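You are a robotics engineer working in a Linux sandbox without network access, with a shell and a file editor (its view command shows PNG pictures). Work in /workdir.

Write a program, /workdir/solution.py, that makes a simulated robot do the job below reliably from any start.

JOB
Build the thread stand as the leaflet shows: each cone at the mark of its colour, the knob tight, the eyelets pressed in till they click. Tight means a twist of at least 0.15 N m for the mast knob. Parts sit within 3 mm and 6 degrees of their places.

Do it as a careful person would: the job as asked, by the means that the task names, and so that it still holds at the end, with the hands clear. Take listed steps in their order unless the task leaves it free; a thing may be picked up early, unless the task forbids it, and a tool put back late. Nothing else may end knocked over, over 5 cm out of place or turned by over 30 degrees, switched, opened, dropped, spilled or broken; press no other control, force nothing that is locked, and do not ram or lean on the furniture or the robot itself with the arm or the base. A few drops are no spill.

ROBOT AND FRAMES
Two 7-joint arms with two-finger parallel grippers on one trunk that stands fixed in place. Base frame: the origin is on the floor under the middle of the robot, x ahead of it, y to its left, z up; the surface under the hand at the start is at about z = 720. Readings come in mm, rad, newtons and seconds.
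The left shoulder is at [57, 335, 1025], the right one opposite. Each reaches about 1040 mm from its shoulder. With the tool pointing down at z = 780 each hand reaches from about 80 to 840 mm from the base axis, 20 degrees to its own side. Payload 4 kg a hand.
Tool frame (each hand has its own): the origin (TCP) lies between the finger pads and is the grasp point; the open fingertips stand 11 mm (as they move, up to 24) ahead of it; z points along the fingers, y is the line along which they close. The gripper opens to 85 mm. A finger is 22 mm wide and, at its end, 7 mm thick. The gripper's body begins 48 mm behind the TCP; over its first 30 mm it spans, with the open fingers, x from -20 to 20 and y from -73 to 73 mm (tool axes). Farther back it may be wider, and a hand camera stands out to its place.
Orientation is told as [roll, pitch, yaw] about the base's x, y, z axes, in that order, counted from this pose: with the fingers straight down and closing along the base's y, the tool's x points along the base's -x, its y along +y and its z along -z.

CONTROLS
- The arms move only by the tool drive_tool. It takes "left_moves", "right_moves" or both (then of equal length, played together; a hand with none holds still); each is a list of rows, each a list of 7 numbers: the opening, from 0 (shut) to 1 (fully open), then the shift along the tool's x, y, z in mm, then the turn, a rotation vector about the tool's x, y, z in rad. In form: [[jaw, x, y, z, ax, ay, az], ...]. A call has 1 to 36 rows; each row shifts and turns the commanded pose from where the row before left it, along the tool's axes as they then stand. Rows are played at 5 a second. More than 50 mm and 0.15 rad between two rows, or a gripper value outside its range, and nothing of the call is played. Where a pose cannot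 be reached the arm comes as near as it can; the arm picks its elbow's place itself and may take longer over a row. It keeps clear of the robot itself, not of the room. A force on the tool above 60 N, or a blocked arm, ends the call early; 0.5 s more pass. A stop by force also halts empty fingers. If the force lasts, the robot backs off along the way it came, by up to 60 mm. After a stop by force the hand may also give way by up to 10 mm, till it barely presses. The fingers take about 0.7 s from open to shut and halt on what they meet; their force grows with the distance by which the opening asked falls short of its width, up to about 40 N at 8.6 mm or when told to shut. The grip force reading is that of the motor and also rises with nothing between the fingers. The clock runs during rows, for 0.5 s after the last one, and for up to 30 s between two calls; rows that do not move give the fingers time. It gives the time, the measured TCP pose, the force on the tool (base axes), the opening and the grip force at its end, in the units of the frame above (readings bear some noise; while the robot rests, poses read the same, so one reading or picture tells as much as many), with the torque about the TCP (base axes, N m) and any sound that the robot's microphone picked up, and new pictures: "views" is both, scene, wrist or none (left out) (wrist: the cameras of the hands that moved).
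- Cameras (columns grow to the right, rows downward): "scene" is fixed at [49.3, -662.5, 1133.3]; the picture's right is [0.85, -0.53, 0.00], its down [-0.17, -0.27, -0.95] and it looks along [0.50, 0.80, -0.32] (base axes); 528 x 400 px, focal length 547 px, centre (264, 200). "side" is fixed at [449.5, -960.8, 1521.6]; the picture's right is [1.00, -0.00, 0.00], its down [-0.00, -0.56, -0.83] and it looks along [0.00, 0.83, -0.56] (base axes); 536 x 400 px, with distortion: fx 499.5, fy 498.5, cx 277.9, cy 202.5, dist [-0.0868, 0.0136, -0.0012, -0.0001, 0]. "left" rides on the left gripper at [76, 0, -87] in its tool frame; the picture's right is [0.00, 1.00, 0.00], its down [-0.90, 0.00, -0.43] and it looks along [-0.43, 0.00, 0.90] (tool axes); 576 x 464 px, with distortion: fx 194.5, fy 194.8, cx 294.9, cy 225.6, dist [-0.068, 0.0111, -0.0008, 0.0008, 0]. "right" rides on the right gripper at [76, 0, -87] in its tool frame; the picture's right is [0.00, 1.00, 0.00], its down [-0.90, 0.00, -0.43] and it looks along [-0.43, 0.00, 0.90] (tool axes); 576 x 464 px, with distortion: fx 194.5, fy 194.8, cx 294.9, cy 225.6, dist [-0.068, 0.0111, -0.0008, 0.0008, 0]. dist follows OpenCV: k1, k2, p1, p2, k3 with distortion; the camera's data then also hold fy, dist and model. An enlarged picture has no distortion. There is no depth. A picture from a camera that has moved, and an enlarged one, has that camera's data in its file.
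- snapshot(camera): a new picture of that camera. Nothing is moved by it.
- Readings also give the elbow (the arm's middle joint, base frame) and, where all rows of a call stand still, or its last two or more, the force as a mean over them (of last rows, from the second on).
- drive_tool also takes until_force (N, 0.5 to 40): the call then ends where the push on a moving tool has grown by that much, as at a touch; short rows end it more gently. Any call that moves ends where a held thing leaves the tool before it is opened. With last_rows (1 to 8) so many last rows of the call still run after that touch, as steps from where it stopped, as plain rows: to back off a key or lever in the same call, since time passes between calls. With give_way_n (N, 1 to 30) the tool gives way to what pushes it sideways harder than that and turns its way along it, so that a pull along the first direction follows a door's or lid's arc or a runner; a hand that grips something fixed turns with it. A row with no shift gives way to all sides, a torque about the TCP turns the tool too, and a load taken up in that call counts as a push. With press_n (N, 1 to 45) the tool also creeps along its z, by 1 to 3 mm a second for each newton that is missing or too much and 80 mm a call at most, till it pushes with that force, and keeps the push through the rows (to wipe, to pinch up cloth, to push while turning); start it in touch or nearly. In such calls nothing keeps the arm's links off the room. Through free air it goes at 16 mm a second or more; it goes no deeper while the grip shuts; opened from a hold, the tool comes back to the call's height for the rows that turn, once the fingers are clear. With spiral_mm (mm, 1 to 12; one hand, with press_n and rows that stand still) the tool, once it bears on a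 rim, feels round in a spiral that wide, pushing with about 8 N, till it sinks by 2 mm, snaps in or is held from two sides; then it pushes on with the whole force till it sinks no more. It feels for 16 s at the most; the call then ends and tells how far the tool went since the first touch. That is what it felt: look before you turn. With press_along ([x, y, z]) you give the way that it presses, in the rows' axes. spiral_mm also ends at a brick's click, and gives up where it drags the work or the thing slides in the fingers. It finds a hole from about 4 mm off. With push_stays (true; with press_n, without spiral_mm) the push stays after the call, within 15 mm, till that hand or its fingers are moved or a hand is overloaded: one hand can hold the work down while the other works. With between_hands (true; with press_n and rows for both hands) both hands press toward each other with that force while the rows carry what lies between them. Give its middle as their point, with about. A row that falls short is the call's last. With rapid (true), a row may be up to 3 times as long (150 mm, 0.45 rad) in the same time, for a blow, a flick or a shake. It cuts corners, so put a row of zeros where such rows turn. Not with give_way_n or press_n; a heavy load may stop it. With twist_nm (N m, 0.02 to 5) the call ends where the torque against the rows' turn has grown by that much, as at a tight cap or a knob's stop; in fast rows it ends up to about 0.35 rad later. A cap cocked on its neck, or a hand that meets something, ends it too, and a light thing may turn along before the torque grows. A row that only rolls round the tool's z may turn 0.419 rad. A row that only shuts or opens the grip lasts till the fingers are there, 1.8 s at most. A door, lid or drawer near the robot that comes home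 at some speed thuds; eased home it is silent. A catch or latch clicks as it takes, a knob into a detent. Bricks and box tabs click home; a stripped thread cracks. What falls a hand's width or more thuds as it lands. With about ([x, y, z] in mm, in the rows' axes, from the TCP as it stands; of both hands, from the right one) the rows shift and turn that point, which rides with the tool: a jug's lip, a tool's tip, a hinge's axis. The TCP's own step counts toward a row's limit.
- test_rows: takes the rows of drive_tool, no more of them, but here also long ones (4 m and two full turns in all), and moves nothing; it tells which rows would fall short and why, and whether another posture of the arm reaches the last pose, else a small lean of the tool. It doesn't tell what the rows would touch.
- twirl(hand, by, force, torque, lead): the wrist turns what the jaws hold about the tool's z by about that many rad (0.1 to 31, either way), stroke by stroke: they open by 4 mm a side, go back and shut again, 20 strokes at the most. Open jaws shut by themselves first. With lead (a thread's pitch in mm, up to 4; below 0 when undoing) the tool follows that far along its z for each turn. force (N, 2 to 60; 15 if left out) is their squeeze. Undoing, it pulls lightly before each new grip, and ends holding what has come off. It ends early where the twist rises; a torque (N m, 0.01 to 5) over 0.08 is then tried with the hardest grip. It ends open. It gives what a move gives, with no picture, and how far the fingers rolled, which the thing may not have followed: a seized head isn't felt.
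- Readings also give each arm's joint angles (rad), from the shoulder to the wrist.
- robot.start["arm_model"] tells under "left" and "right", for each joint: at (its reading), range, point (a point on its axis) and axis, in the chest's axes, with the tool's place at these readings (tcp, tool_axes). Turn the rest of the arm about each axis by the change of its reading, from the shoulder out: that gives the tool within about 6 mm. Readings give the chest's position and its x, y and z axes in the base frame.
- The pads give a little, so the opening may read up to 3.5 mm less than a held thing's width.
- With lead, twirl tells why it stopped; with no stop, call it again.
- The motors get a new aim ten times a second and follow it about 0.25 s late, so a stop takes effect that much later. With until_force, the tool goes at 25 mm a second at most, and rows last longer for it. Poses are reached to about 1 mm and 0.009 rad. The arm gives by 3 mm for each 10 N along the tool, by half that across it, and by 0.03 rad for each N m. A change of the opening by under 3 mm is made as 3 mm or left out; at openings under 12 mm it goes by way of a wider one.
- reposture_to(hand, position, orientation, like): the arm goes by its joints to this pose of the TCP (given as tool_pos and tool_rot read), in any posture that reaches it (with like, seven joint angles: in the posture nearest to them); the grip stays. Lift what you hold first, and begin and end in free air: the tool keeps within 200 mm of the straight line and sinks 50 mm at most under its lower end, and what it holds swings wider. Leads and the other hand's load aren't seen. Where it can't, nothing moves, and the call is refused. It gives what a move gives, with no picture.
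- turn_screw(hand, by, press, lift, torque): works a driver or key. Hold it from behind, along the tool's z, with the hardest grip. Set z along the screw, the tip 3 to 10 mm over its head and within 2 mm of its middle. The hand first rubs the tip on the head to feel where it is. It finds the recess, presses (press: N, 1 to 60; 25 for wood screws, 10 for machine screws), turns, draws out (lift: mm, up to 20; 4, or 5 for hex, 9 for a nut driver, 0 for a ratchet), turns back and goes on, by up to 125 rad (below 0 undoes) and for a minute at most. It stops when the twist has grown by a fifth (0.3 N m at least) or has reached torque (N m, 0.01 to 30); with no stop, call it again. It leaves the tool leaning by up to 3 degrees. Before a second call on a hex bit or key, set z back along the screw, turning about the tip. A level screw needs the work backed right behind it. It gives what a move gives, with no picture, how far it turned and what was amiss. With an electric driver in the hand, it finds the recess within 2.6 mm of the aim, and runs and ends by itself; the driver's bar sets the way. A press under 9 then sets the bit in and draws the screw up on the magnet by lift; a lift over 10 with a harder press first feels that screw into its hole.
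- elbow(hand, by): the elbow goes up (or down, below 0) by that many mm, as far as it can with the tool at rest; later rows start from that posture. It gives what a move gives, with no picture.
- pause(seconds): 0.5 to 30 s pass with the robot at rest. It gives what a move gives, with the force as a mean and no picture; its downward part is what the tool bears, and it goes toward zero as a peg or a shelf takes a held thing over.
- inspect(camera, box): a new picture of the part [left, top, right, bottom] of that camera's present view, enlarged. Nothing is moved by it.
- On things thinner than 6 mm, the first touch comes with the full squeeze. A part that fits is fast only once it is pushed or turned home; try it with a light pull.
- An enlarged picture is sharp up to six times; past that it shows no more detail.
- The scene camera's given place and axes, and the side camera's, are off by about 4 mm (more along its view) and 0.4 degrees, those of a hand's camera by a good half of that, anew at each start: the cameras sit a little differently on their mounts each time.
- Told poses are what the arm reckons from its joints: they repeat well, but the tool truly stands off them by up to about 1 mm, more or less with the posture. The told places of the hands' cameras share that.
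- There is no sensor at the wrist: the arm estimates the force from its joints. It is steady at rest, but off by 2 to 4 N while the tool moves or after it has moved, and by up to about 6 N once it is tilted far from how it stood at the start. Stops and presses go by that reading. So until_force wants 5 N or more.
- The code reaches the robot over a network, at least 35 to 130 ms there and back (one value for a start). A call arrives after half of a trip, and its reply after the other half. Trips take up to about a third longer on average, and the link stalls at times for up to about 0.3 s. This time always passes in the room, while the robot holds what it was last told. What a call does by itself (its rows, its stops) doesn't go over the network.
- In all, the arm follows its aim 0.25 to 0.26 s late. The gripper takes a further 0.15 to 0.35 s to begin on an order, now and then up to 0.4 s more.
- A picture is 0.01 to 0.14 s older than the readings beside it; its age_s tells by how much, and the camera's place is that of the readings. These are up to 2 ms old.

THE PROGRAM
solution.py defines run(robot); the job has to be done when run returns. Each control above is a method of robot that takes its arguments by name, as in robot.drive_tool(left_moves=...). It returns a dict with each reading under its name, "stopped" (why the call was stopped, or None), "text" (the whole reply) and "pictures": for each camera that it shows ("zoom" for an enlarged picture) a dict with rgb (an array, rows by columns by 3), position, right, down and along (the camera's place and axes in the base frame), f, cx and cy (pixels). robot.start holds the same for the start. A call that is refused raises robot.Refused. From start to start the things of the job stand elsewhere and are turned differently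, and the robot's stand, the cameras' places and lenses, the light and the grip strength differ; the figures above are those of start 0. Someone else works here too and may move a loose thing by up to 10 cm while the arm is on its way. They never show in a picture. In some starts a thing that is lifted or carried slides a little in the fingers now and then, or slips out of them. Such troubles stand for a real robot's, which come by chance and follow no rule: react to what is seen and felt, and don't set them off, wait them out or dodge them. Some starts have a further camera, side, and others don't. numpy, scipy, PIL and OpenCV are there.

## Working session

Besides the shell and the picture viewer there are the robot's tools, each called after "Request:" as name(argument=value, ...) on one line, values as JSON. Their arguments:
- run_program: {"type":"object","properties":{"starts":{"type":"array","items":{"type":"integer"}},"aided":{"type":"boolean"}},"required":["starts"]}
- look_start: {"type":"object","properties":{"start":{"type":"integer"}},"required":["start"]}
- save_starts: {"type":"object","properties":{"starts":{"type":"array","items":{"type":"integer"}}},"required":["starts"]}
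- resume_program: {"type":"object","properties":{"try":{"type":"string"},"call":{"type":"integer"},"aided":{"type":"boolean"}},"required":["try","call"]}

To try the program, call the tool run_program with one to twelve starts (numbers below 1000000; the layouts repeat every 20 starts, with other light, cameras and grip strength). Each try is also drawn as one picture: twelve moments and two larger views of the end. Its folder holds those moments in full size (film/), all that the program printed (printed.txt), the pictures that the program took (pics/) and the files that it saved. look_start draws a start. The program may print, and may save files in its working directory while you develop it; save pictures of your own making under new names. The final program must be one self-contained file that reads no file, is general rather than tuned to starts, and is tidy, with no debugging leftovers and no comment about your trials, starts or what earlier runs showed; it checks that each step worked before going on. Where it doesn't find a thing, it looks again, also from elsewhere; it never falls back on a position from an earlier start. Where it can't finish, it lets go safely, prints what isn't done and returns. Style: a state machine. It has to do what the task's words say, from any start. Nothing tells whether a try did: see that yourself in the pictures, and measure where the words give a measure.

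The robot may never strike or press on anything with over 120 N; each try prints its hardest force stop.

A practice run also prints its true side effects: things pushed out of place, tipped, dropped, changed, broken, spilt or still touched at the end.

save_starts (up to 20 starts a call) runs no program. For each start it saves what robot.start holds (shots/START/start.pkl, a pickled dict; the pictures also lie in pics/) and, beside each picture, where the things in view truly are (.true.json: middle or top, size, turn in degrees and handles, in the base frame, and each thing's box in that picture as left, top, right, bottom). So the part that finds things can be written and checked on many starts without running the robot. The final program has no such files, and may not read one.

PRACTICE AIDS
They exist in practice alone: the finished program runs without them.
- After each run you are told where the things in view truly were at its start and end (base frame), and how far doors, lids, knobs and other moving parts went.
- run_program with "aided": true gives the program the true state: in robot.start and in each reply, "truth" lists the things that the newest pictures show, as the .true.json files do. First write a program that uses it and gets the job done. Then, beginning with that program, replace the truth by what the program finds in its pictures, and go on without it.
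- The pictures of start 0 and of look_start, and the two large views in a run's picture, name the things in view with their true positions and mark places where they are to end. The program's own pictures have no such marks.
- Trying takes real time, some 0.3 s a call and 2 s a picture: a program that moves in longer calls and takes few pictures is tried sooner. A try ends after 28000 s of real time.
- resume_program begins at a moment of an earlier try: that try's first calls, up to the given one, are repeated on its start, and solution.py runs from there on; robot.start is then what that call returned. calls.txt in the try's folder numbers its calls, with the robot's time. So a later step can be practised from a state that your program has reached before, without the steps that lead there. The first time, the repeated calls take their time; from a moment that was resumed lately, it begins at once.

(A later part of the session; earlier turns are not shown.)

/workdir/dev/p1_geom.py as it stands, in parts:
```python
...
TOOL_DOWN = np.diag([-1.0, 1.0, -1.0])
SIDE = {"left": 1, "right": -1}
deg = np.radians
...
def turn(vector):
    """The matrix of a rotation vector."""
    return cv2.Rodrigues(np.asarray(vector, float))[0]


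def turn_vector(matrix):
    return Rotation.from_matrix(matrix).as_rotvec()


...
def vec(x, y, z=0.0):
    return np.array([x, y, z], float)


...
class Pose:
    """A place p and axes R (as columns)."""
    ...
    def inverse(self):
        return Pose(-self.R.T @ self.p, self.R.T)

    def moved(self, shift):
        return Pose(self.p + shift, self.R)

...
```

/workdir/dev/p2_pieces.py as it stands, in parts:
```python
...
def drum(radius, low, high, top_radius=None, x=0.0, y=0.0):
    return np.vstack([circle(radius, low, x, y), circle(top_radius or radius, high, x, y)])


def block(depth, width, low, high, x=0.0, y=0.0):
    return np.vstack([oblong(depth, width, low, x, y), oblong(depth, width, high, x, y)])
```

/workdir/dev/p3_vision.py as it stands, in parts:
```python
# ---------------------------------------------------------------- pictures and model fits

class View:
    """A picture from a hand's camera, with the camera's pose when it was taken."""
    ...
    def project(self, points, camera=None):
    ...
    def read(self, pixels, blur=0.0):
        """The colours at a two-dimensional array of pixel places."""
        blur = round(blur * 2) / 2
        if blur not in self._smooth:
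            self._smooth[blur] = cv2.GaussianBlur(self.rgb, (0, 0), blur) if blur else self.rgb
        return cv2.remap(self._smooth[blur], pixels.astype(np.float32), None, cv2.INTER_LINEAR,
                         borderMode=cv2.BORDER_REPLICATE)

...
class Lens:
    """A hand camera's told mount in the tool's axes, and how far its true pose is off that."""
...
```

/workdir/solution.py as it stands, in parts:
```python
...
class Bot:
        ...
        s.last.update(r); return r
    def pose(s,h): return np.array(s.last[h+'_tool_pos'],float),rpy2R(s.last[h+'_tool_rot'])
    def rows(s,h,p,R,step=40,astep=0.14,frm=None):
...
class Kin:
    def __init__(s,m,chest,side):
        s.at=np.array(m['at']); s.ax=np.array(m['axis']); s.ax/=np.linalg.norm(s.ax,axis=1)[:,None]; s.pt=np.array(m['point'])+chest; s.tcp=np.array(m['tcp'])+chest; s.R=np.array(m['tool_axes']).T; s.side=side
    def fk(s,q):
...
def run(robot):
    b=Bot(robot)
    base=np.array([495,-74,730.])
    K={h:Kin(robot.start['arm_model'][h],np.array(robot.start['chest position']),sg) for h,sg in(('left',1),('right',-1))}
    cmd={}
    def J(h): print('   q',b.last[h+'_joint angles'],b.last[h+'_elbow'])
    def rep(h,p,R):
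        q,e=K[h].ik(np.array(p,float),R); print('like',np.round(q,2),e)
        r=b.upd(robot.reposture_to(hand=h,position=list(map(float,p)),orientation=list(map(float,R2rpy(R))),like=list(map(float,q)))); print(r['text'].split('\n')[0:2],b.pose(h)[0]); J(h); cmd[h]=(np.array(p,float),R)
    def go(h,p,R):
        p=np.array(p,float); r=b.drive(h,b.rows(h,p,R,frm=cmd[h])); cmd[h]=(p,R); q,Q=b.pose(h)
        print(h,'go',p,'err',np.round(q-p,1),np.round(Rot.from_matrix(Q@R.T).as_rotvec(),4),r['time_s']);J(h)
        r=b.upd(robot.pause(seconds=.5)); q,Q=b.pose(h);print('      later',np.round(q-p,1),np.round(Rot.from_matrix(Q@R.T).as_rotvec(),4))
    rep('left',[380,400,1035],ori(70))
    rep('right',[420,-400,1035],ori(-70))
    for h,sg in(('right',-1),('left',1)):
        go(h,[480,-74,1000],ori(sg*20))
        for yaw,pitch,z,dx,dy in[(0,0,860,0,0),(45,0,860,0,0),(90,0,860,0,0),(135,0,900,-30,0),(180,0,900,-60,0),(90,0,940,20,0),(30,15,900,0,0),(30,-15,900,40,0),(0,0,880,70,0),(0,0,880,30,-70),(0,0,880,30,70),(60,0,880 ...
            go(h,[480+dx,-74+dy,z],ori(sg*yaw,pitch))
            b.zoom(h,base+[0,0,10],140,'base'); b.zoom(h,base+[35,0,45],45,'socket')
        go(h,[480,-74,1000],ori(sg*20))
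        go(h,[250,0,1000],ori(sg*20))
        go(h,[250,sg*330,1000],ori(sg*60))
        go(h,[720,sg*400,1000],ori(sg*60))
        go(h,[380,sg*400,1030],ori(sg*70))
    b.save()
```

View /tmp/m.png

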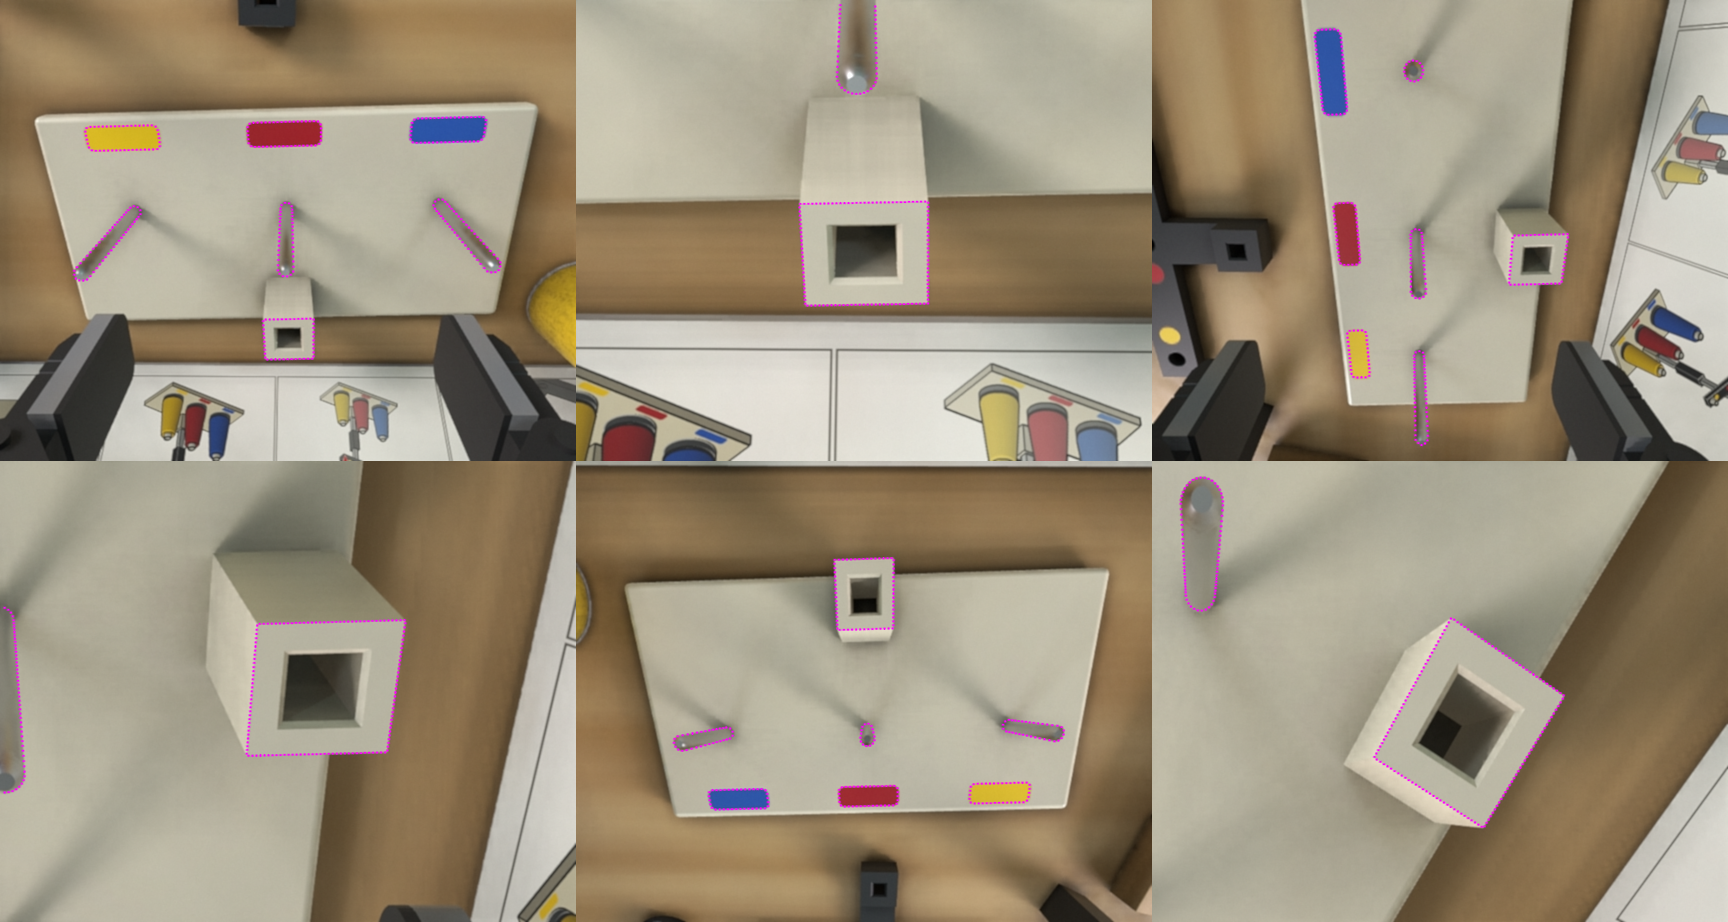

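```bash
cd /workdir/dev; cat > p4_hand.py <<'E'
# ---------------------------------------------------------------- the hands

FULL_OPENING = 85.0
WRIST_LENGTH = 309.0
ARM_REACH = 727.0


def finger_length(opening):
    """How far the fingertips stand ahead of the TCP."""
    return float(np.interp(opening, (0, 12, 28, 40, 54, 70, 85), (24, 24.3, 23.5, 22.4, 20.2, 16.1, 11)))


def hand_solids(opening):
    """The hand as convex solids in the tool's axes: those that its camera can see, and the rest."""
    tip, gap = finger_length(opening), opening / 2
    knuckle = 66 + 8 * opening / FULL_OPENING

    def section(x, near, far, z, side):
        return np.array([[a * x, side * y, z] for a in (1, -1) for y in (near, far)], float)

    seen = [block(42, 70, -80, -47)]
    for side in (1, -1):
        seen += [np.vstack([section(11, gap, gap + 7.5, tip, side), section(11, gap, gap + 7.5, tip - 38, side)]),
                 np.vstack([section(7, gap + 7, gap + 9, tip - 3, side), section(9, gap + 5, gap + 15, tip - 38, side)]),
                 np.vstack([section(15, gap + 2, gap + 28, tip - 37, side), section(20, gap - 1, gap + 30, tip - 50, side),
                            section(20, 6, knuckle, -80, side)])]
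    rest = [drum(46, -142, -78)[::4], drum(48, -355, -142)[::4], block(44, 36, -122, -76, 80),
            block(30, 34, -128, -82, -52), block(60, 96, -182, -146, 56)]
    return seen, rest


class Arm:
    """The kinematics of one arm, from the robot's own description."""

    def __init__(self, model, chest, side):
        self.at = np.array(model["at"], float)
        self.axes = np.array(model["axis"], float) @ chest.R.T
        self.axes /= np.linalg.norm(self.axes, axis=1)[:, None]
        self.points = chest(model["point"])
        self.tool = chest @ Pose(model["tcp"], np.array(model["tool_axes"]).T)
        self.shoulder = vec(*self.points[0][:2], self.points[1][2])
        self.side = side

    def bearing(self, place):
        return float(np.arctan2(place[1] - self.shoulder[1], place[0] - self.shoulder[0]))

    def slack(self, tool):
        """How much farther the arm could stretch than this pose needs."""
        return ARM_REACH - np.linalg.norm(tool((0, 0, -WRIST_LENGTH)) - self.shoulder)

    def winding(self, tool):
        """The wrist's turn away from the end of its range, from 0 to a full turn."""
        return (self.side * (tool.yaw - self.bearing(tool.p))) % (2 * np.pi)

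    def joints_for(self, tool):
        """Joint angles that reach a pose with the elbow up and a little outward."""
        angles = np.array([-self.side * self.bearing(tool.p), 0.7, -0.3, 1.3, 0, 1.2,
                           np.pi - self.winding(tool)])
        for _ in range(60):
            link, points, axes = Pose(), [], []
            for point, axis, change in zip(self.points, self.axes, angles - self.at):
                points.append(link(point))
                axes.append(link.R @ axis)
                swing = turn(axis * change)
                link = link @ Pose(point - swing @ point, swing)
            reached = link @ self.tool
            miss = np.r_[tool.p - reached.p, 300 * turn_vector(tool.R @ reached.R.T)]
            slope = np.vstack([np.cross(axes, reached.p - points).T, 300 * np.array(axes).T])
            slope[:, 2] = 0
            step = np.linalg.solve(slope.T @ slope + 25 * np.eye(7), slope.T @ miss)
            angles += step / max(1, np.abs(step).max() / 0.3)
            angles[3] = max(angles[3], 0.1)
        angles[6] = np.clip(angles[6], -2.9, 2.9)
        return angles


class Hand:
    """One arm with its gripper and camera. aim is the pose that it was last told to take."""

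    def __init__(self, robot, name, readings):
        self.robot, self.name, self.side, self.readings = robot, name, SIDE[name], readings
        chest = Pose(readings["chest position"], np.array(readings["chest axes"]).T)
        self.arm = Arm(robot.start["arm_model"][name], chest, self.side)
        self.aim = self.pose
        self.jaw = float(np.clip(self.opening / FULL_OPENING, 0, 1))
        self.heard = ""
        picture = robot.start["pictures"].get(name) or robot.snapshot(camera=name)["pictures"][name]
        self.lens = Lens(Pose())
        self.wide = View(picture, self.lens)
        self.lens.mount = self.pose.inverse() @ self.wide.told

    def reading(self, what):
        return self.readings[f"{self.name}_{what}"]

    @property
    def pose(self):
        angles = self.reading("tool_rot")
        return Pose(self.reading("tool_pos"), Rotation.from_euler("xyz", angles).as_matrix() @ TOOL_DOWN)

    @property
    def opening(self):
        return float(self.reading("width"))

    @property
    def force(self):
        return np.array(self.reading("force"), float)

    def note(self, reply):
        self.readings.update(reply)
        self.heard += reply["text"].lower()
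        return reply

    def pause(self, seconds=0.5):
        return self.note(self.robot.pause(seconds=seconds))

    def play(self, rows, **options):
        """Plays rows of shifts and turns; gives the reason if they were stopped."""
        for first in range(0, len(rows), 36):
            moves = [[self.jaw, *map(float, row)] for row in rows[first:first + 36]]
            reply = self.note(self.robot.drive_tool(**{f"{self.name}_moves": moves}, **options))
            if reply["stopped"]:
                return reply["stopped"]
        return None

    def follow(self, poses, step=45.0, **options):
        """Moves through poses in straight lines; gives the reason if it was stopped."""
        rows, here = [], self.aim
        for there in poses:
            swing, shift = turn_vector(here.R.T @ there.R), there.p - here.p
            count = int(max(1, np.ceil(np.linalg.norm(shift) / step), np.ceil(np.linalg.norm(swing) / 0.145)))
            for k in range(count):
                axes = here.R @ turn(swing * k / count)
                rows.append(np.r_[axes.T @ shift / count, swing / count])
            here = there
        stopped = self.play(rows, **options)
        strayed = np.linalg.norm(self.pose.p - here.p) > 4
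        if stopped or strayed or "press_n" in options:
            self.aim = self.pose
        else:
            self.aim = here
        return stopped

    def open_to(self, opening):
        self.jaw = float(np.clip(opening / FULL_OPENING, 0, 1))
        self.play([np.zeros(6)])

    def unwind(self, tool):
        """Goes to a pose by the joints, in the working posture."""
        angles = Rotation.from_matrix(tool.R @ TOOL_DOWN).as_euler("xyz")
        self.note(self.robot.reposture_to(hand=self.name, position=tool.p.tolist(), orientation=angles.tolist(),
                                          like=self.arm.joints_for(tool).tolist()))
        self.aim = tool

    def camera_over(self, place, height, yaw):
        """The upright tool pose that has the camera straight over a place and the TCP at a height."""
        tool = Pose.tool(vec(place[0], place[1], height), yaw)
        return tool.moved(-(tool.R @ self.lens.mount.p) * (1, 1, 0))

    def view(self, picture):
        view = View(picture, self.lens)
        view.hand_shape = [view.tool(solid) for solid in hand_solids(self.opening)[0]]
        return view

    def look(self, points=None, margin=8.0):
        """A picture: the whole view, or enlarged to hold the points and a margin (mm) round them."""
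        if points is None:
            return self.view(self.robot.snapshot(camera=self.name)["pictures"][self.name])
        camera = self.pose @ self.lens.mount @ self.lens.error
        around = (np.asarray(points, float).reshape(-1, 1, 3) + margin * np.vstack([np.eye(3), -np.eye(3)]))
        pixels = self.wide.project(around.reshape(-1, 3), camera)
        size = self.wide.size
        low, high = np.clip(pixels.min(0), 0, size), np.clip(pixels.max(0), 0, size)
        half = size * np.clip(((high - low) / size).max(), 1 / 6, 0.95) / 2
        middle = np.clip((low + high) / 2, half, size - half)
        box = [int(round(v)) for v in (*(middle - half), *(middle + half))]
        return self.view(self.robot.inspect(camera=self.name, box=box)["pictures"]["zoom"])


E
cat > dbg.py <<'E'
import pickle
LOG=[]
TAG=['']
_view=Hand.view
def _v(self,picture):
    LOG.append(dict(tag=TAG[0],hand=self.name,pic=picture,mount=(self.lens.mount.p,self.lens.mount.R),err=(self.lens.error.p,self.lens.error.R),width=self.opening,tool=(self.pose.p,self.pose.R),t=self.readings.get('time_s')))
    return _view(self,picture)
Hand.view=_v
def save():
    L=[]
    for e in LOG:
        e=dict(e); p=dict(e['pic']); p['rgb']=cv2.imencode('.png',p['rgb'])[1].tobytes(); e['pic']=p; L.append(e)
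    pickle.dump(L,open('log.pkl','wb'))
def truth(robot,name): return [t for t in robot.start['truth'] if t['name']==name]
np.set_printoptions(suppress=True,linewidth=200,precision=2)
E
cat > e4.py <<'E'
def run(robot):
    rd=dict(robot.start); H={h:Hand(robot,h,rd) for h in SIDE}
    b=np.array(truth(robot,'thread stand base')[0]['centre']); b[0]-=11
    for h,hand in H.items():
        TAG[0]='start'; hand.view(robot.start['pictures'][h])
    for h,hand in H.items():
        p=hand.pose.p.copy(); p[2]=max(p[2],1040); hand.follow([Pose.tool(p,0)])
        park=Pose.tool([330,hand.side*420,1060],hand.side*deg(90))
        hand.follow([Pose.tool(park.p,0)])
        print(rd['time_s'],hand.reading('joint angles'))
        hand.unwind(park); print(rd['time_s'],hand.reading('joint angles'))
    for h,hand in H.items():
        s=hand.side; TAG[0]='survey'
        for dx,dy in((-170,260),(60,260),(-170,40)):
            t=hand.camera_over(b+[dx,s*dy,0],960,s*deg(90))
            while hand.arm.slack(t)<5: t=t.moved(vec(-10,0))
            print(hand.follow([t]),hand.pose.p,hand.reading('joint angles')); hand.pause(); hand.look()
        TAG[0]='calib'
        for yaw,z in((20,880),(110,850),(200,880),(110,980)):
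            t=Pose.tool(vec(b[0]-35,b[1],z),s*deg(yaw))
            print(hand.follow([t]),hand.pose.p,hand.reading('joint angles')); hand.pause(1); hand.look(block(118,200,734,804,b[0]+11,b[1]))
        hand.follow([Pose.tool([330,hand.side*420,1060],hand.side*deg(90))])
    save()
E
cat p1_geom.py p2_pieces.py p3_vision.py p4_hand.py dbg.py e4.py > ../solution.py
```

```text
(no output)
```

Request:
run_program(starts=[0,1,3,4], aided=true)

```text
start 0: the program ran to its end; ended at 76 s after 50 calls; force stops 0; side effects: none; picture: runs/006_start0/film.png
truly, at the start (base frame, mm): thread stand base middle [490.0, 108.0, 762.0], turned -95.0 degrees; rubber pad middle [341.0, 389.0, 724.0], turned 94.0 degrees; cone holder middle [356.0, -166.0, 740.0], turned -139.0 degrees; blue thread cone middle [445.0, 383.0, 774.0], turned -111.0 degrees; rubber pad middle [363.0, 288.0, 724.0], turned -96.0 degrees; cone holder middle [252.0, 234.0, 740.0], turned 179.0 degrees; red thread cone middle [535.0, 371.0, 774.0], turned -94.0 degrees; rubber pad middle [255.0, 331.0, 724.0], turned 74.0 degrees; cone holder middle [697.0, -138.0, 740.0], turned -81.0 degrees; yellow thread cone middle [485.0, 288.0, 774.0], turned -107.0 degrees; lower mast middle [476.0, -90.0, 787.0], turned -94.0 degrees; mast coupler middle [355.0, -22.0, 752.0], turned 27.0 degrees; threaded mast middle [522.0, -93.0, 798.0], turned -94.0 degrees; guide arm middle [344.0, 130.0, 730.0], turned 78.0 degrees; mast knob middle [434.0, -202.0, 727.0], turned 111.0 degrees; thread eyelet middle [365.0, -82.0, 752.0], turned -94.0 degrees
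truly, at the end (base frame, mm): thread stand base middle [490.0, 108.0, 762.0], turned -95.0 degrees; rubber pad middle [341.0, 389.0, 724.0], turned 94.0 degrees; cone holder middle [356.0, -166.0, 740.0], turned -139.0 degrees; blue thread cone middle [445.0, 383.0, 774.0], turned -111.0 degrees; rubber pad middle [363.0, 288.0, 724.0], turned -96.0 degrees; cone holder middle [252.0, 234.0, 740.0], turned 179.0 degrees; red thread cone middle [535.0, 371.0, 774.0], turned -94.0 degrees; rubber pad middle [255.0, 331.0, 724.0], turned 74.0 degrees; cone holder middle [697.0, -138.0, 740.0], turned -81.0 degrees; yellow thread cone middle [485.0, 288.0, 774.0], turned -107.0 degrees; lower mast middle [476.0, -90.0, 787.0], turned -94.0 degrees; mast coupler middle [355.0, -22.0, 752.0], turned 27.0 degrees; threaded mast middle [522.0, -93.0, 798.0], turned -94.0 degrees; guide arm middle [344.0, 130.0, 730.0], turned 78.0 degrees; mast knob middle [434.0, -202.0, 727.0], turned 111.0 degrees; thread eyelet middle [365.0, -82.0, 752.0], turned -94.0 degrees
3.1 [-1.754, 0.356, -1.808, 1.841, 0.353, 1.395, 3.009]
7.7 [-0.639, -0.042, -0.295, 1.852, -0.012, 1.332, 1.922]
11.5 [-1.744, 0.377, -1.813, 1.841, 0.367, 1.4, 2.993]
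16.1 [-0.653, -0.042, -0.309, 1.854, -0.014, 1.328, 1.922]
None [309.5 443.8 959.7] [-0.668, 0.044, -0.243, 2.124, 0.012, 0.979, 1.993]
None [539.  444.4 959.8] [-0.403, 0.525, -0.265, 1.461, 0.143, 1.176, 1.693]
None [309.3 223.7 960.1] [-0.073, 0.044, -0.483, 2.126, 0.023, 0.977, 1.152]
None [443.6 107.2 879.5] [0.096, 0.604, -0.648, 1.752, 0.44, 0.937, 1.864]
None [443.9 107.6 850.4] [0.379, 0.572, -0.209, 1.792, 0.157, 0.799, 0.552]
None [444.4 107.4 880.2] [0.66, 0.506, 0.202, 1.773, -0.133, 0.873, -0.745]
None [443.9 107.6 980.1] [0.393, 0.391, -0.183, 1.597, 0.075, 1.162, 0.632]
None [ 308.1 -227.6  959.8] [-0.284, 0.047, -0.689, 2.129, 0.037, 0.976, 1.147]
None [ 538.2 -228.9  959.8] [-0.136, 0.565, -0.557, 1.464, 0.305, 1.201, 1.112]
None [306.8  -8.3 959.9] [0.445, 0.393, -0.644, 1.752, 0.267, 1.082, 0.394]
None [443.3 108.6 879.7] [0.48, 0.932, -0.815, 1.203, 0.656, 1.265, 1.522]
None [443.9 108.3 850.5] [0.639, 0.869, -0.426, 1.239, 0.36, 1.112, 0.133]
None [444.1 107.7 879.7] [0.817, 0.789, -0.058, 1.222, 0.04, 1.134, -1.225]
None [443.2 108.1 980.3] [0.658, 0.745, -0.428, 1.03, 0.286, 1.419, 0.199]

start 1: the program ran to its end; ended at 88 s after 50 calls; force stops 0; side effects: none; picture: runs/006_start1/film.png
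truly, at the start (base frame, mm): thread stand base middle [588.0, -80.0, 762.0], turned -90.0 degrees; rubber pad middle [353.0, 12.0, 724.0], turned 84.0 degrees; cone holder middle [394.0, -402.0, 740.0], turned -60.0 degrees; blue thread cone middle [552.0, 178.0, 774.0], turned -96.0 degrees; rubber pad middle [503.0, 94.0, 724.0], turned -122.0 degrees; cone holder middle [348.0, -64.0, 740.0], turned 173.0 degrees; red thread cone middle [625.0, 190.0, 774.0], turned -89.0 degrees; rubber pad middle [402.0, 162.0, 724.0], turned -81.0 degrees; cone holder middle [392.0, -303.0, 740.0], turned -111.0 degrees; yellow thread cone middle [619.0, 105.0, 774.0], turned -92.0 degrees; lower mast middle [580.0, -243.0, 787.0], turned -89.0 degrees; mast coupler middle [547.0, -361.0, 752.0], turned -128.0 degrees; threaded mast middle [626.0, -243.0, 798.0], turned -89.0 degrees; guide arm middle [460.0, -76.0, 730.0], turned -91.0 degrees; mast knob middle [651.0, -354.0, 727.0], turned -25.0 degrees; thread eyelet middle [468.0, -244.0, 752.0], turned -89.0 degrees
truly, at the end (base frame, mm): thread stand base middle [588.0, -80.0, 762.0], turned -90.0 degrees; rubber pad middle [353.0, 12.0, 724.0], turned 84.0 degrees; cone holder middle [394.0, -402.0, 740.0], turned -60.0 degrees; blue thread cone middle [552.0, 178.0, 774.0], turned -96.0 degrees; rubber pad middle [503.0, 94.0, 724.0], turned -122.0 degrees; cone holder middle [348.0, -64.0, 740.0], turned 173.0 degrees; red thread cone middle [625.0, 190.0, 774.0], turned -89.0 degrees; rubber pad middle [402.0, 162.0, 724.0], turned -81.0 degrees; cone holder middle [392.0, -303.0, 740.0], turned -111.0 degrees; yellow thread cone middle [619.0, 105.0, 774.0], turned -92.0 degrees; lower mast middle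 [580.0, -243.0, 787.0], turned -89.0 degrees; mast coupler middle [547.0, -361.0, 752.0], turned -128.0 degrees; threaded mast middle [626.0, -243.0, 798.0], turned -89.0 degrees; guide arm middle [460.0, -76.0, 730.0], turned -91.0 degrees; mast knob middle [651.0, -354.0, 727.0], turned -25.0 degrees; thread eyelet middle [468.0, -244.0, 752.0], turned -89.0 degrees
4.8 [-1.735, 0.38, -1.813, 1.84, 0.372, 1.403, 2.983]
9.4 [-0.646, -0.042, -0.302, 1.854, -0.014, 1.328, 1.918]
11.8 [0.876, -0.176, 1.049, 1.89, 0.154, 1.337, -3.009]
26.7 [-0.452, -0.047, -0.115, 1.862, -0.007, 1.325, 1.909]
None [407.8 255.9 960. ] [-0.227, 0.26, -0.534, 1.899, 0.154, 1.028, 1.199]
None [637.1 256.5 959.1] [-0.073, 0.763, -0.429, 1.07, 0.295, 1.37, 1.264]
None [406.9  37.  959.9] [0.365, 0.475, -0.499, 1.595, 0.246, 1.134, 0.649]
None [541.2 -80.2 880.5] [0.452, 1.0, -0.675, 0.949, 0.569, 1.346, 1.791]
None [541.3 -80.6 850.9] [0.559, 0.974, -0.36, 0.986, 0.314, 1.234, 0.347]
None [541.1 -80.2 879.8] [0.698, 0.913, -0.01, 0.958, 0.003, 1.274, -1.056]
None [541.9 -80.2 980. ] [0.595, 0.883, -0.326, 0.733, 0.248, 1.553, 0.41]
None [ 407.  -416.2  960. ] [-0.374, 0.227, -0.154, 1.904, 0.04, 1.018, 1.775]
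None [ 637.4 -416.   959.9] [-0.216, 0.73, -0.141, 1.073, 0.096, 1.346, 1.66]
None [ 406.1 -196.8  960.7] [0.15, 0.257, -0.267, 1.866, 0.082, 1.025, 1.121]
None [541.3 -80.1 879.7] [0.218, 0.757, -0.475, 1.379, 0.363, 1.098, 2.047]
None [541.6 -80.3 850.3] [0.429, 0.74, -0.08, 1.429, 0.063, 0.976, 0.696]
None [541.9 -80.1 879.8] [0.672, 0.71, 0.346, 1.407, -0.258, 1.068, -0.632]
None [541.8 -80.  981. ] [0.449, 0.602, -0.051, 1.23, 0.03, 1.306, 0.728]

start 3: the program ran to its end; ended at 77 s after 50 calls; force stops 0; side effects: none; picture: runs/006_start3/film.png
truly, at the start (base frame, mm): thread stand base middle [498.0, 72.0, 762.0], turned -90.0 degrees; rubber pad middle [292.0, 322.0, 724.0], turned -120.0 degrees; cone holder middle [499.0, -202.0, 740.0], turned 109.0 degrees; blue thread cone middle [384.0, 227.0, 774.0], turned -109.0 degrees; rubber pad middle [248.0, 120.0, 724.0], turned -38.0 degrees; cone holder middle [565.0, -245.0, 740.0], turned 68.0 degrees; red thread cone middle [646.0, 343.0, 774.0], turned 115.0 degrees; rubber pad middle [280.0, 234.0, 724.0], turned -2.0 degrees; cone holder middle [276.0, -252.0, 740.0], turned -68.0 degrees; yellow thread cone middle [498.0, 269.0, 774.0], turned -113.0 degrees; lower mast middle [469.0, -105.0, 787.0], turned -95.0 degrees; mast coupler middle [459.0, -267.0, 752.0], turned -135.0 degrees; threaded mast middle [515.0, -109.0, 798.0], turned -95.0 degrees; guide arm middle [354.0, 75.0, 730.0], turned -98.0 degrees; mast knob middle [639.0, -197.0, 727.0], turned 47.0 degrees; thread eyelet middle [357.0, -95.0, 752.0], turned -95.0 degrees
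truly, at the end (base frame, mm): thread stand base middle [498.0, 72.0, 762.0], turned -90.0 degrees; rubber pad middle [292.0, 322.0, 724.0], turned -120.0 degrees; cone holder middle [499.0, -202.0, 740.0], turned 109.0 degrees; blue thread cone middle [384.0, 227.0, 774.0], turned -109.0 degrees; rubber pad middle [248.0, 120.0, 724.0], turned -38.0 degrees; cone holder middle [565.0, -245.0, 740.0], turned 68.0 degrees; red thread cone middle [646.0, 343.0, 774.0], turned 115.0 degrees; rubber pad middle [280.0, 234.0, 724.0], turned -2.0 degrees; cone holder middle [276.0, -252.0, 740.0], turned -68.0 degrees; yellow thread cone middle [498.0, 269.0, 774.0], turned -113.0 degrees; lower mast middle [469.0, -105.0, 787.0], turned -95.0 degrees; mast coupler middle [459.0, -267.0, 752.0], turned -135.0 degrees; threaded mast middle [515.0, -109.0, 798.0], turned -95.0 degrees; guide arm middle [354.0, 75.0, 730.0], turned -98.0 degrees; mast knob middle [639.0, -197.0, 727.0], turned 47.0 degrees; thread eyelet middle [357.0, -95.0, 752.0], turned -95.0 degrees
4.0 [-1.747, 0.363, -1.801, 1.84, 0.354, 1.396, 3.005]
8.7 [-0.649, -0.04, -0.305, 1.852, -0.012, 1.332, 1.915]
11.7 [-1.742, 0.374, -1.812, 1.841, 0.365, 1.4, 2.993]
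16.3 [-0.646, -0.04, -0.298, 1.852, -0.016, 1.33, 1.922]
None [317.4 407.6 960.5] [-0.613, 0.033, -0.321, 2.131, 0.012, 0.984, 1.854]
None [548.3 407.9 959.8] [-0.36, 0.539, -0.319, 1.447, 0.173, 1.19, 1.587]
None [316.4 187.9 959.7] [0.014, 0.105, -0.529, 2.07, 0.063, 0.983, 0.995]
None [451.4  71.9 879.7] [0.152, 0.661, -0.682, 1.663, 0.485, 0.99, 1.789]
None [451.3  71.9 850. ] [0.415, 0.621, -0.25, 1.703, 0.192, 0.845, 0.475]
None [451.6  71.8 880.5] [0.691, 0.552, 0.166, 1.686, -0.11, 0.911, -0.831]
None [451.7  71.6 980.9] [0.429, 0.445, -0.23, 1.513, 0.11, 1.192, 0.545]
None [ 316.1 -264.6  960.2] [-0.351, 0.031, -0.6, 2.138, 0.019, 0.979, 1.311]
None [ 547.  -264.3  960. ] [-0.178, 0.562, -0.501, 1.454, 0.272, 1.201, 1.215]
None [315.3 -43.9 960.2] [0.372, 0.337, -0.616, 1.819, 0.227, 1.056, 0.497]
None [451.4  72.4 878.9] [0.412, 0.883, -0.789, 1.292, 0.621, 1.216, 1.569]
None [451.5  72.4 850.8] [0.593, 0.813, -0.384, 1.34, 0.321, 1.049, 0.19]
None [451.5  72.1 879.5] [0.803, 0.74, 0.014, 1.314, -0.01, 1.091, -1.138]
None [451.8  71.4 979.6] [0.6, 0.689, -0.401, 1.133, 0.26, 1.37, 0.255]

start 4: the program ran to its end; ended at 88 s after 50 calls; force stops 0; side effects: none; picture: runs/006_start4/film.png
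truly, at the start (base frame, mm): thread stand base middle [540.0, -36.0, 762.0], turned -88.0 degrees; rubber pad middle [420.0, 179.0, 724.0], turned 3.0 degrees; cone holder middle [764.0, -309.0, 740.0], turned -96.0 degrees; blue thread cone middle [502.0, 215.0, 774.0], turned -97.0 degrees; rubber pad middle [280.0, 9.0, 724.0], turned 109.0 degrees; cone holder middle [438.0, -358.0, 740.0], turned -24.0 degrees; red thread cone middle [582.0, 232.0, 774.0], turned -90.0 degrees; rubber pad middle [313.0, 226.0, 724.0], turned -119.0 degrees; cone holder middle [315.0, -168.0, 740.0], turned -152.0 degrees; yellow thread cone middle [581.0, 151.0, 774.0], turned -85.0 degrees; lower mast middle [495.0, -235.0, 787.0], turned -77.0 degrees; mast coupler middle [442.0, -434.0, 752.0], turned 176.0 degrees; threaded mast middle [540.0, -225.0, 798.0], turned -77.0 degrees; guide arm middle [390.0, 16.0, 730.0], turned -101.0 degrees; mast knob middle [568.0, -329.0, 727.0], turned -41.0 degrees; thread eyelet middle [386.0, -260.0, 752.0], turned -77.0 degrees
truly, at the end (base frame, mm): thread stand base middle [540.0, -36.0, 762.0], turned -88.0 degrees; rubber pad middle [420.0, 179.0, 724.0], turned 3.0 degrees; cone holder middle [764.0, -309.0, 740.0], turned -96.0 degrees; blue thread cone middle [502.0, 215.0, 774.0], turned -97.0 degrees; rubber pad middle [280.0, 9.0, 724.0], turned 109.0 degrees; cone holder middle [438.0, -358.0, 740.0], turned -24.0 degrees; red thread cone middle [582.0, 232.0, 774.0], turned -90.0 degrees; rubber pad middle [313.0, 226.0, 724.0], turned -119.0 degrees; cone holder middle [315.0, -168.0, 740.0], turned -152.0 degrees; yellow thread cone middle [581.0, 151.0, 774.0], turned -85.0 degrees; lower mast middle [495.0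, -235.0, 787.0], turned -77.0 degrees; mast coupler middle [442.0, -434.0, 752.0], turned 176.0 degrees; threaded mast middle [540.0, -225.0, 798.0], turned -77.0 degrees; guide arm middle [390.0, 16.0, 730.0], turned -101.0 degrees; mast knob middle [568.0, -329.0, 727.0], turned -41.0 degrees; thread eyelet middle [386.0, -260.0, 752.0], turned -77.0 degrees
4.5 [-1.74, 0.379, -1.815, 1.843, 0.37, 1.401, 2.985]
9.1 [-0.632, -0.04, -0.288, 1.852, -0.014, 1.33, 1.918]
11.4 [0.89, -0.182, 1.056, 1.892, 0.159, 1.335, -3.016]
26.3 [-0.475, -0.045, -0.14, 1.857, -0.005, 1.33, 1.906]
None [358.7 301.2 960.3] [-0.368, 0.119, -0.501, 2.053, 0.065, 0.986, 1.407]
None [588.1 300.9 961. ] [-0.182, 0.627, -0.417, 1.312, 0.25, 1.253, 1.33]
None [358.7  80.3 959.4] [0.284, 0.337, -0.536, 1.805, 0.194, 1.054, 0.679]
None [494.  -35.5 880.3] [0.351, 0.866, -0.707, 1.272, 0.56, 1.199, 1.714]
None [493.8 -35.5 850.8] [0.522, 0.819, -0.333, 1.311, 0.274, 1.058, 0.332]
None [493.4 -35.6 880.1] [0.733, 0.752, 0.066, 1.288, -0.052, 1.107, -1.012]
None [493.8 -36.2 980. ] [0.546, 0.691, -0.318, 1.108, 0.208, 1.372, 0.387]
None [ 359.5 -371.3  960. ] [-0.354, 0.11, -0.234, 2.051, 0.031, 0.99, 1.674]
None [ 590.  -371.3  959.6] [-0.202, 0.611, -0.215, 1.304, 0.127, 1.246, 1.555]
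None [ 358.7 -151.4  960.3] [0.223, 0.218, -0.374, 1.927, 0.094, 1.012, 0.932]
None [493.3 -35.8 879.3] [0.269, 0.744, -0.574, 1.456, 0.431, 1.075, 1.862]
None [493.7 -36.  850.1] [0.496, 0.712, -0.164, 1.497, 0.131, 0.944, 0.524]
None [494.  -36.1 880.8] [0.752, 0.665, 0.269, 1.48, -0.195, 1.025, -0.787]
None [492.9 -35.8 980.1] [0.52, 0.562, -0.129, 1.312, 0.075, 1.269, 0.572]
```

```bash
cd /workdir/dev; python3 - <<'E'
s=open('e4.py').read()
s=s.replace("        print(rd['time_s'],hand.reading('joint angles'))\n","").replace("; print(rd['time_s'],hand.reading('joint angles'))","").replace("print(hand.follow([t]),hand.pose.p,hand.reading('joint angles'))","hand.follow([t])")
open('e4.py','w').write(s)
E
cat p1_geom.py p2_pieces.py p3_vision.py p4_hand.py dbg.py e4.py > ../solution.py
```

```text
(no output)
```

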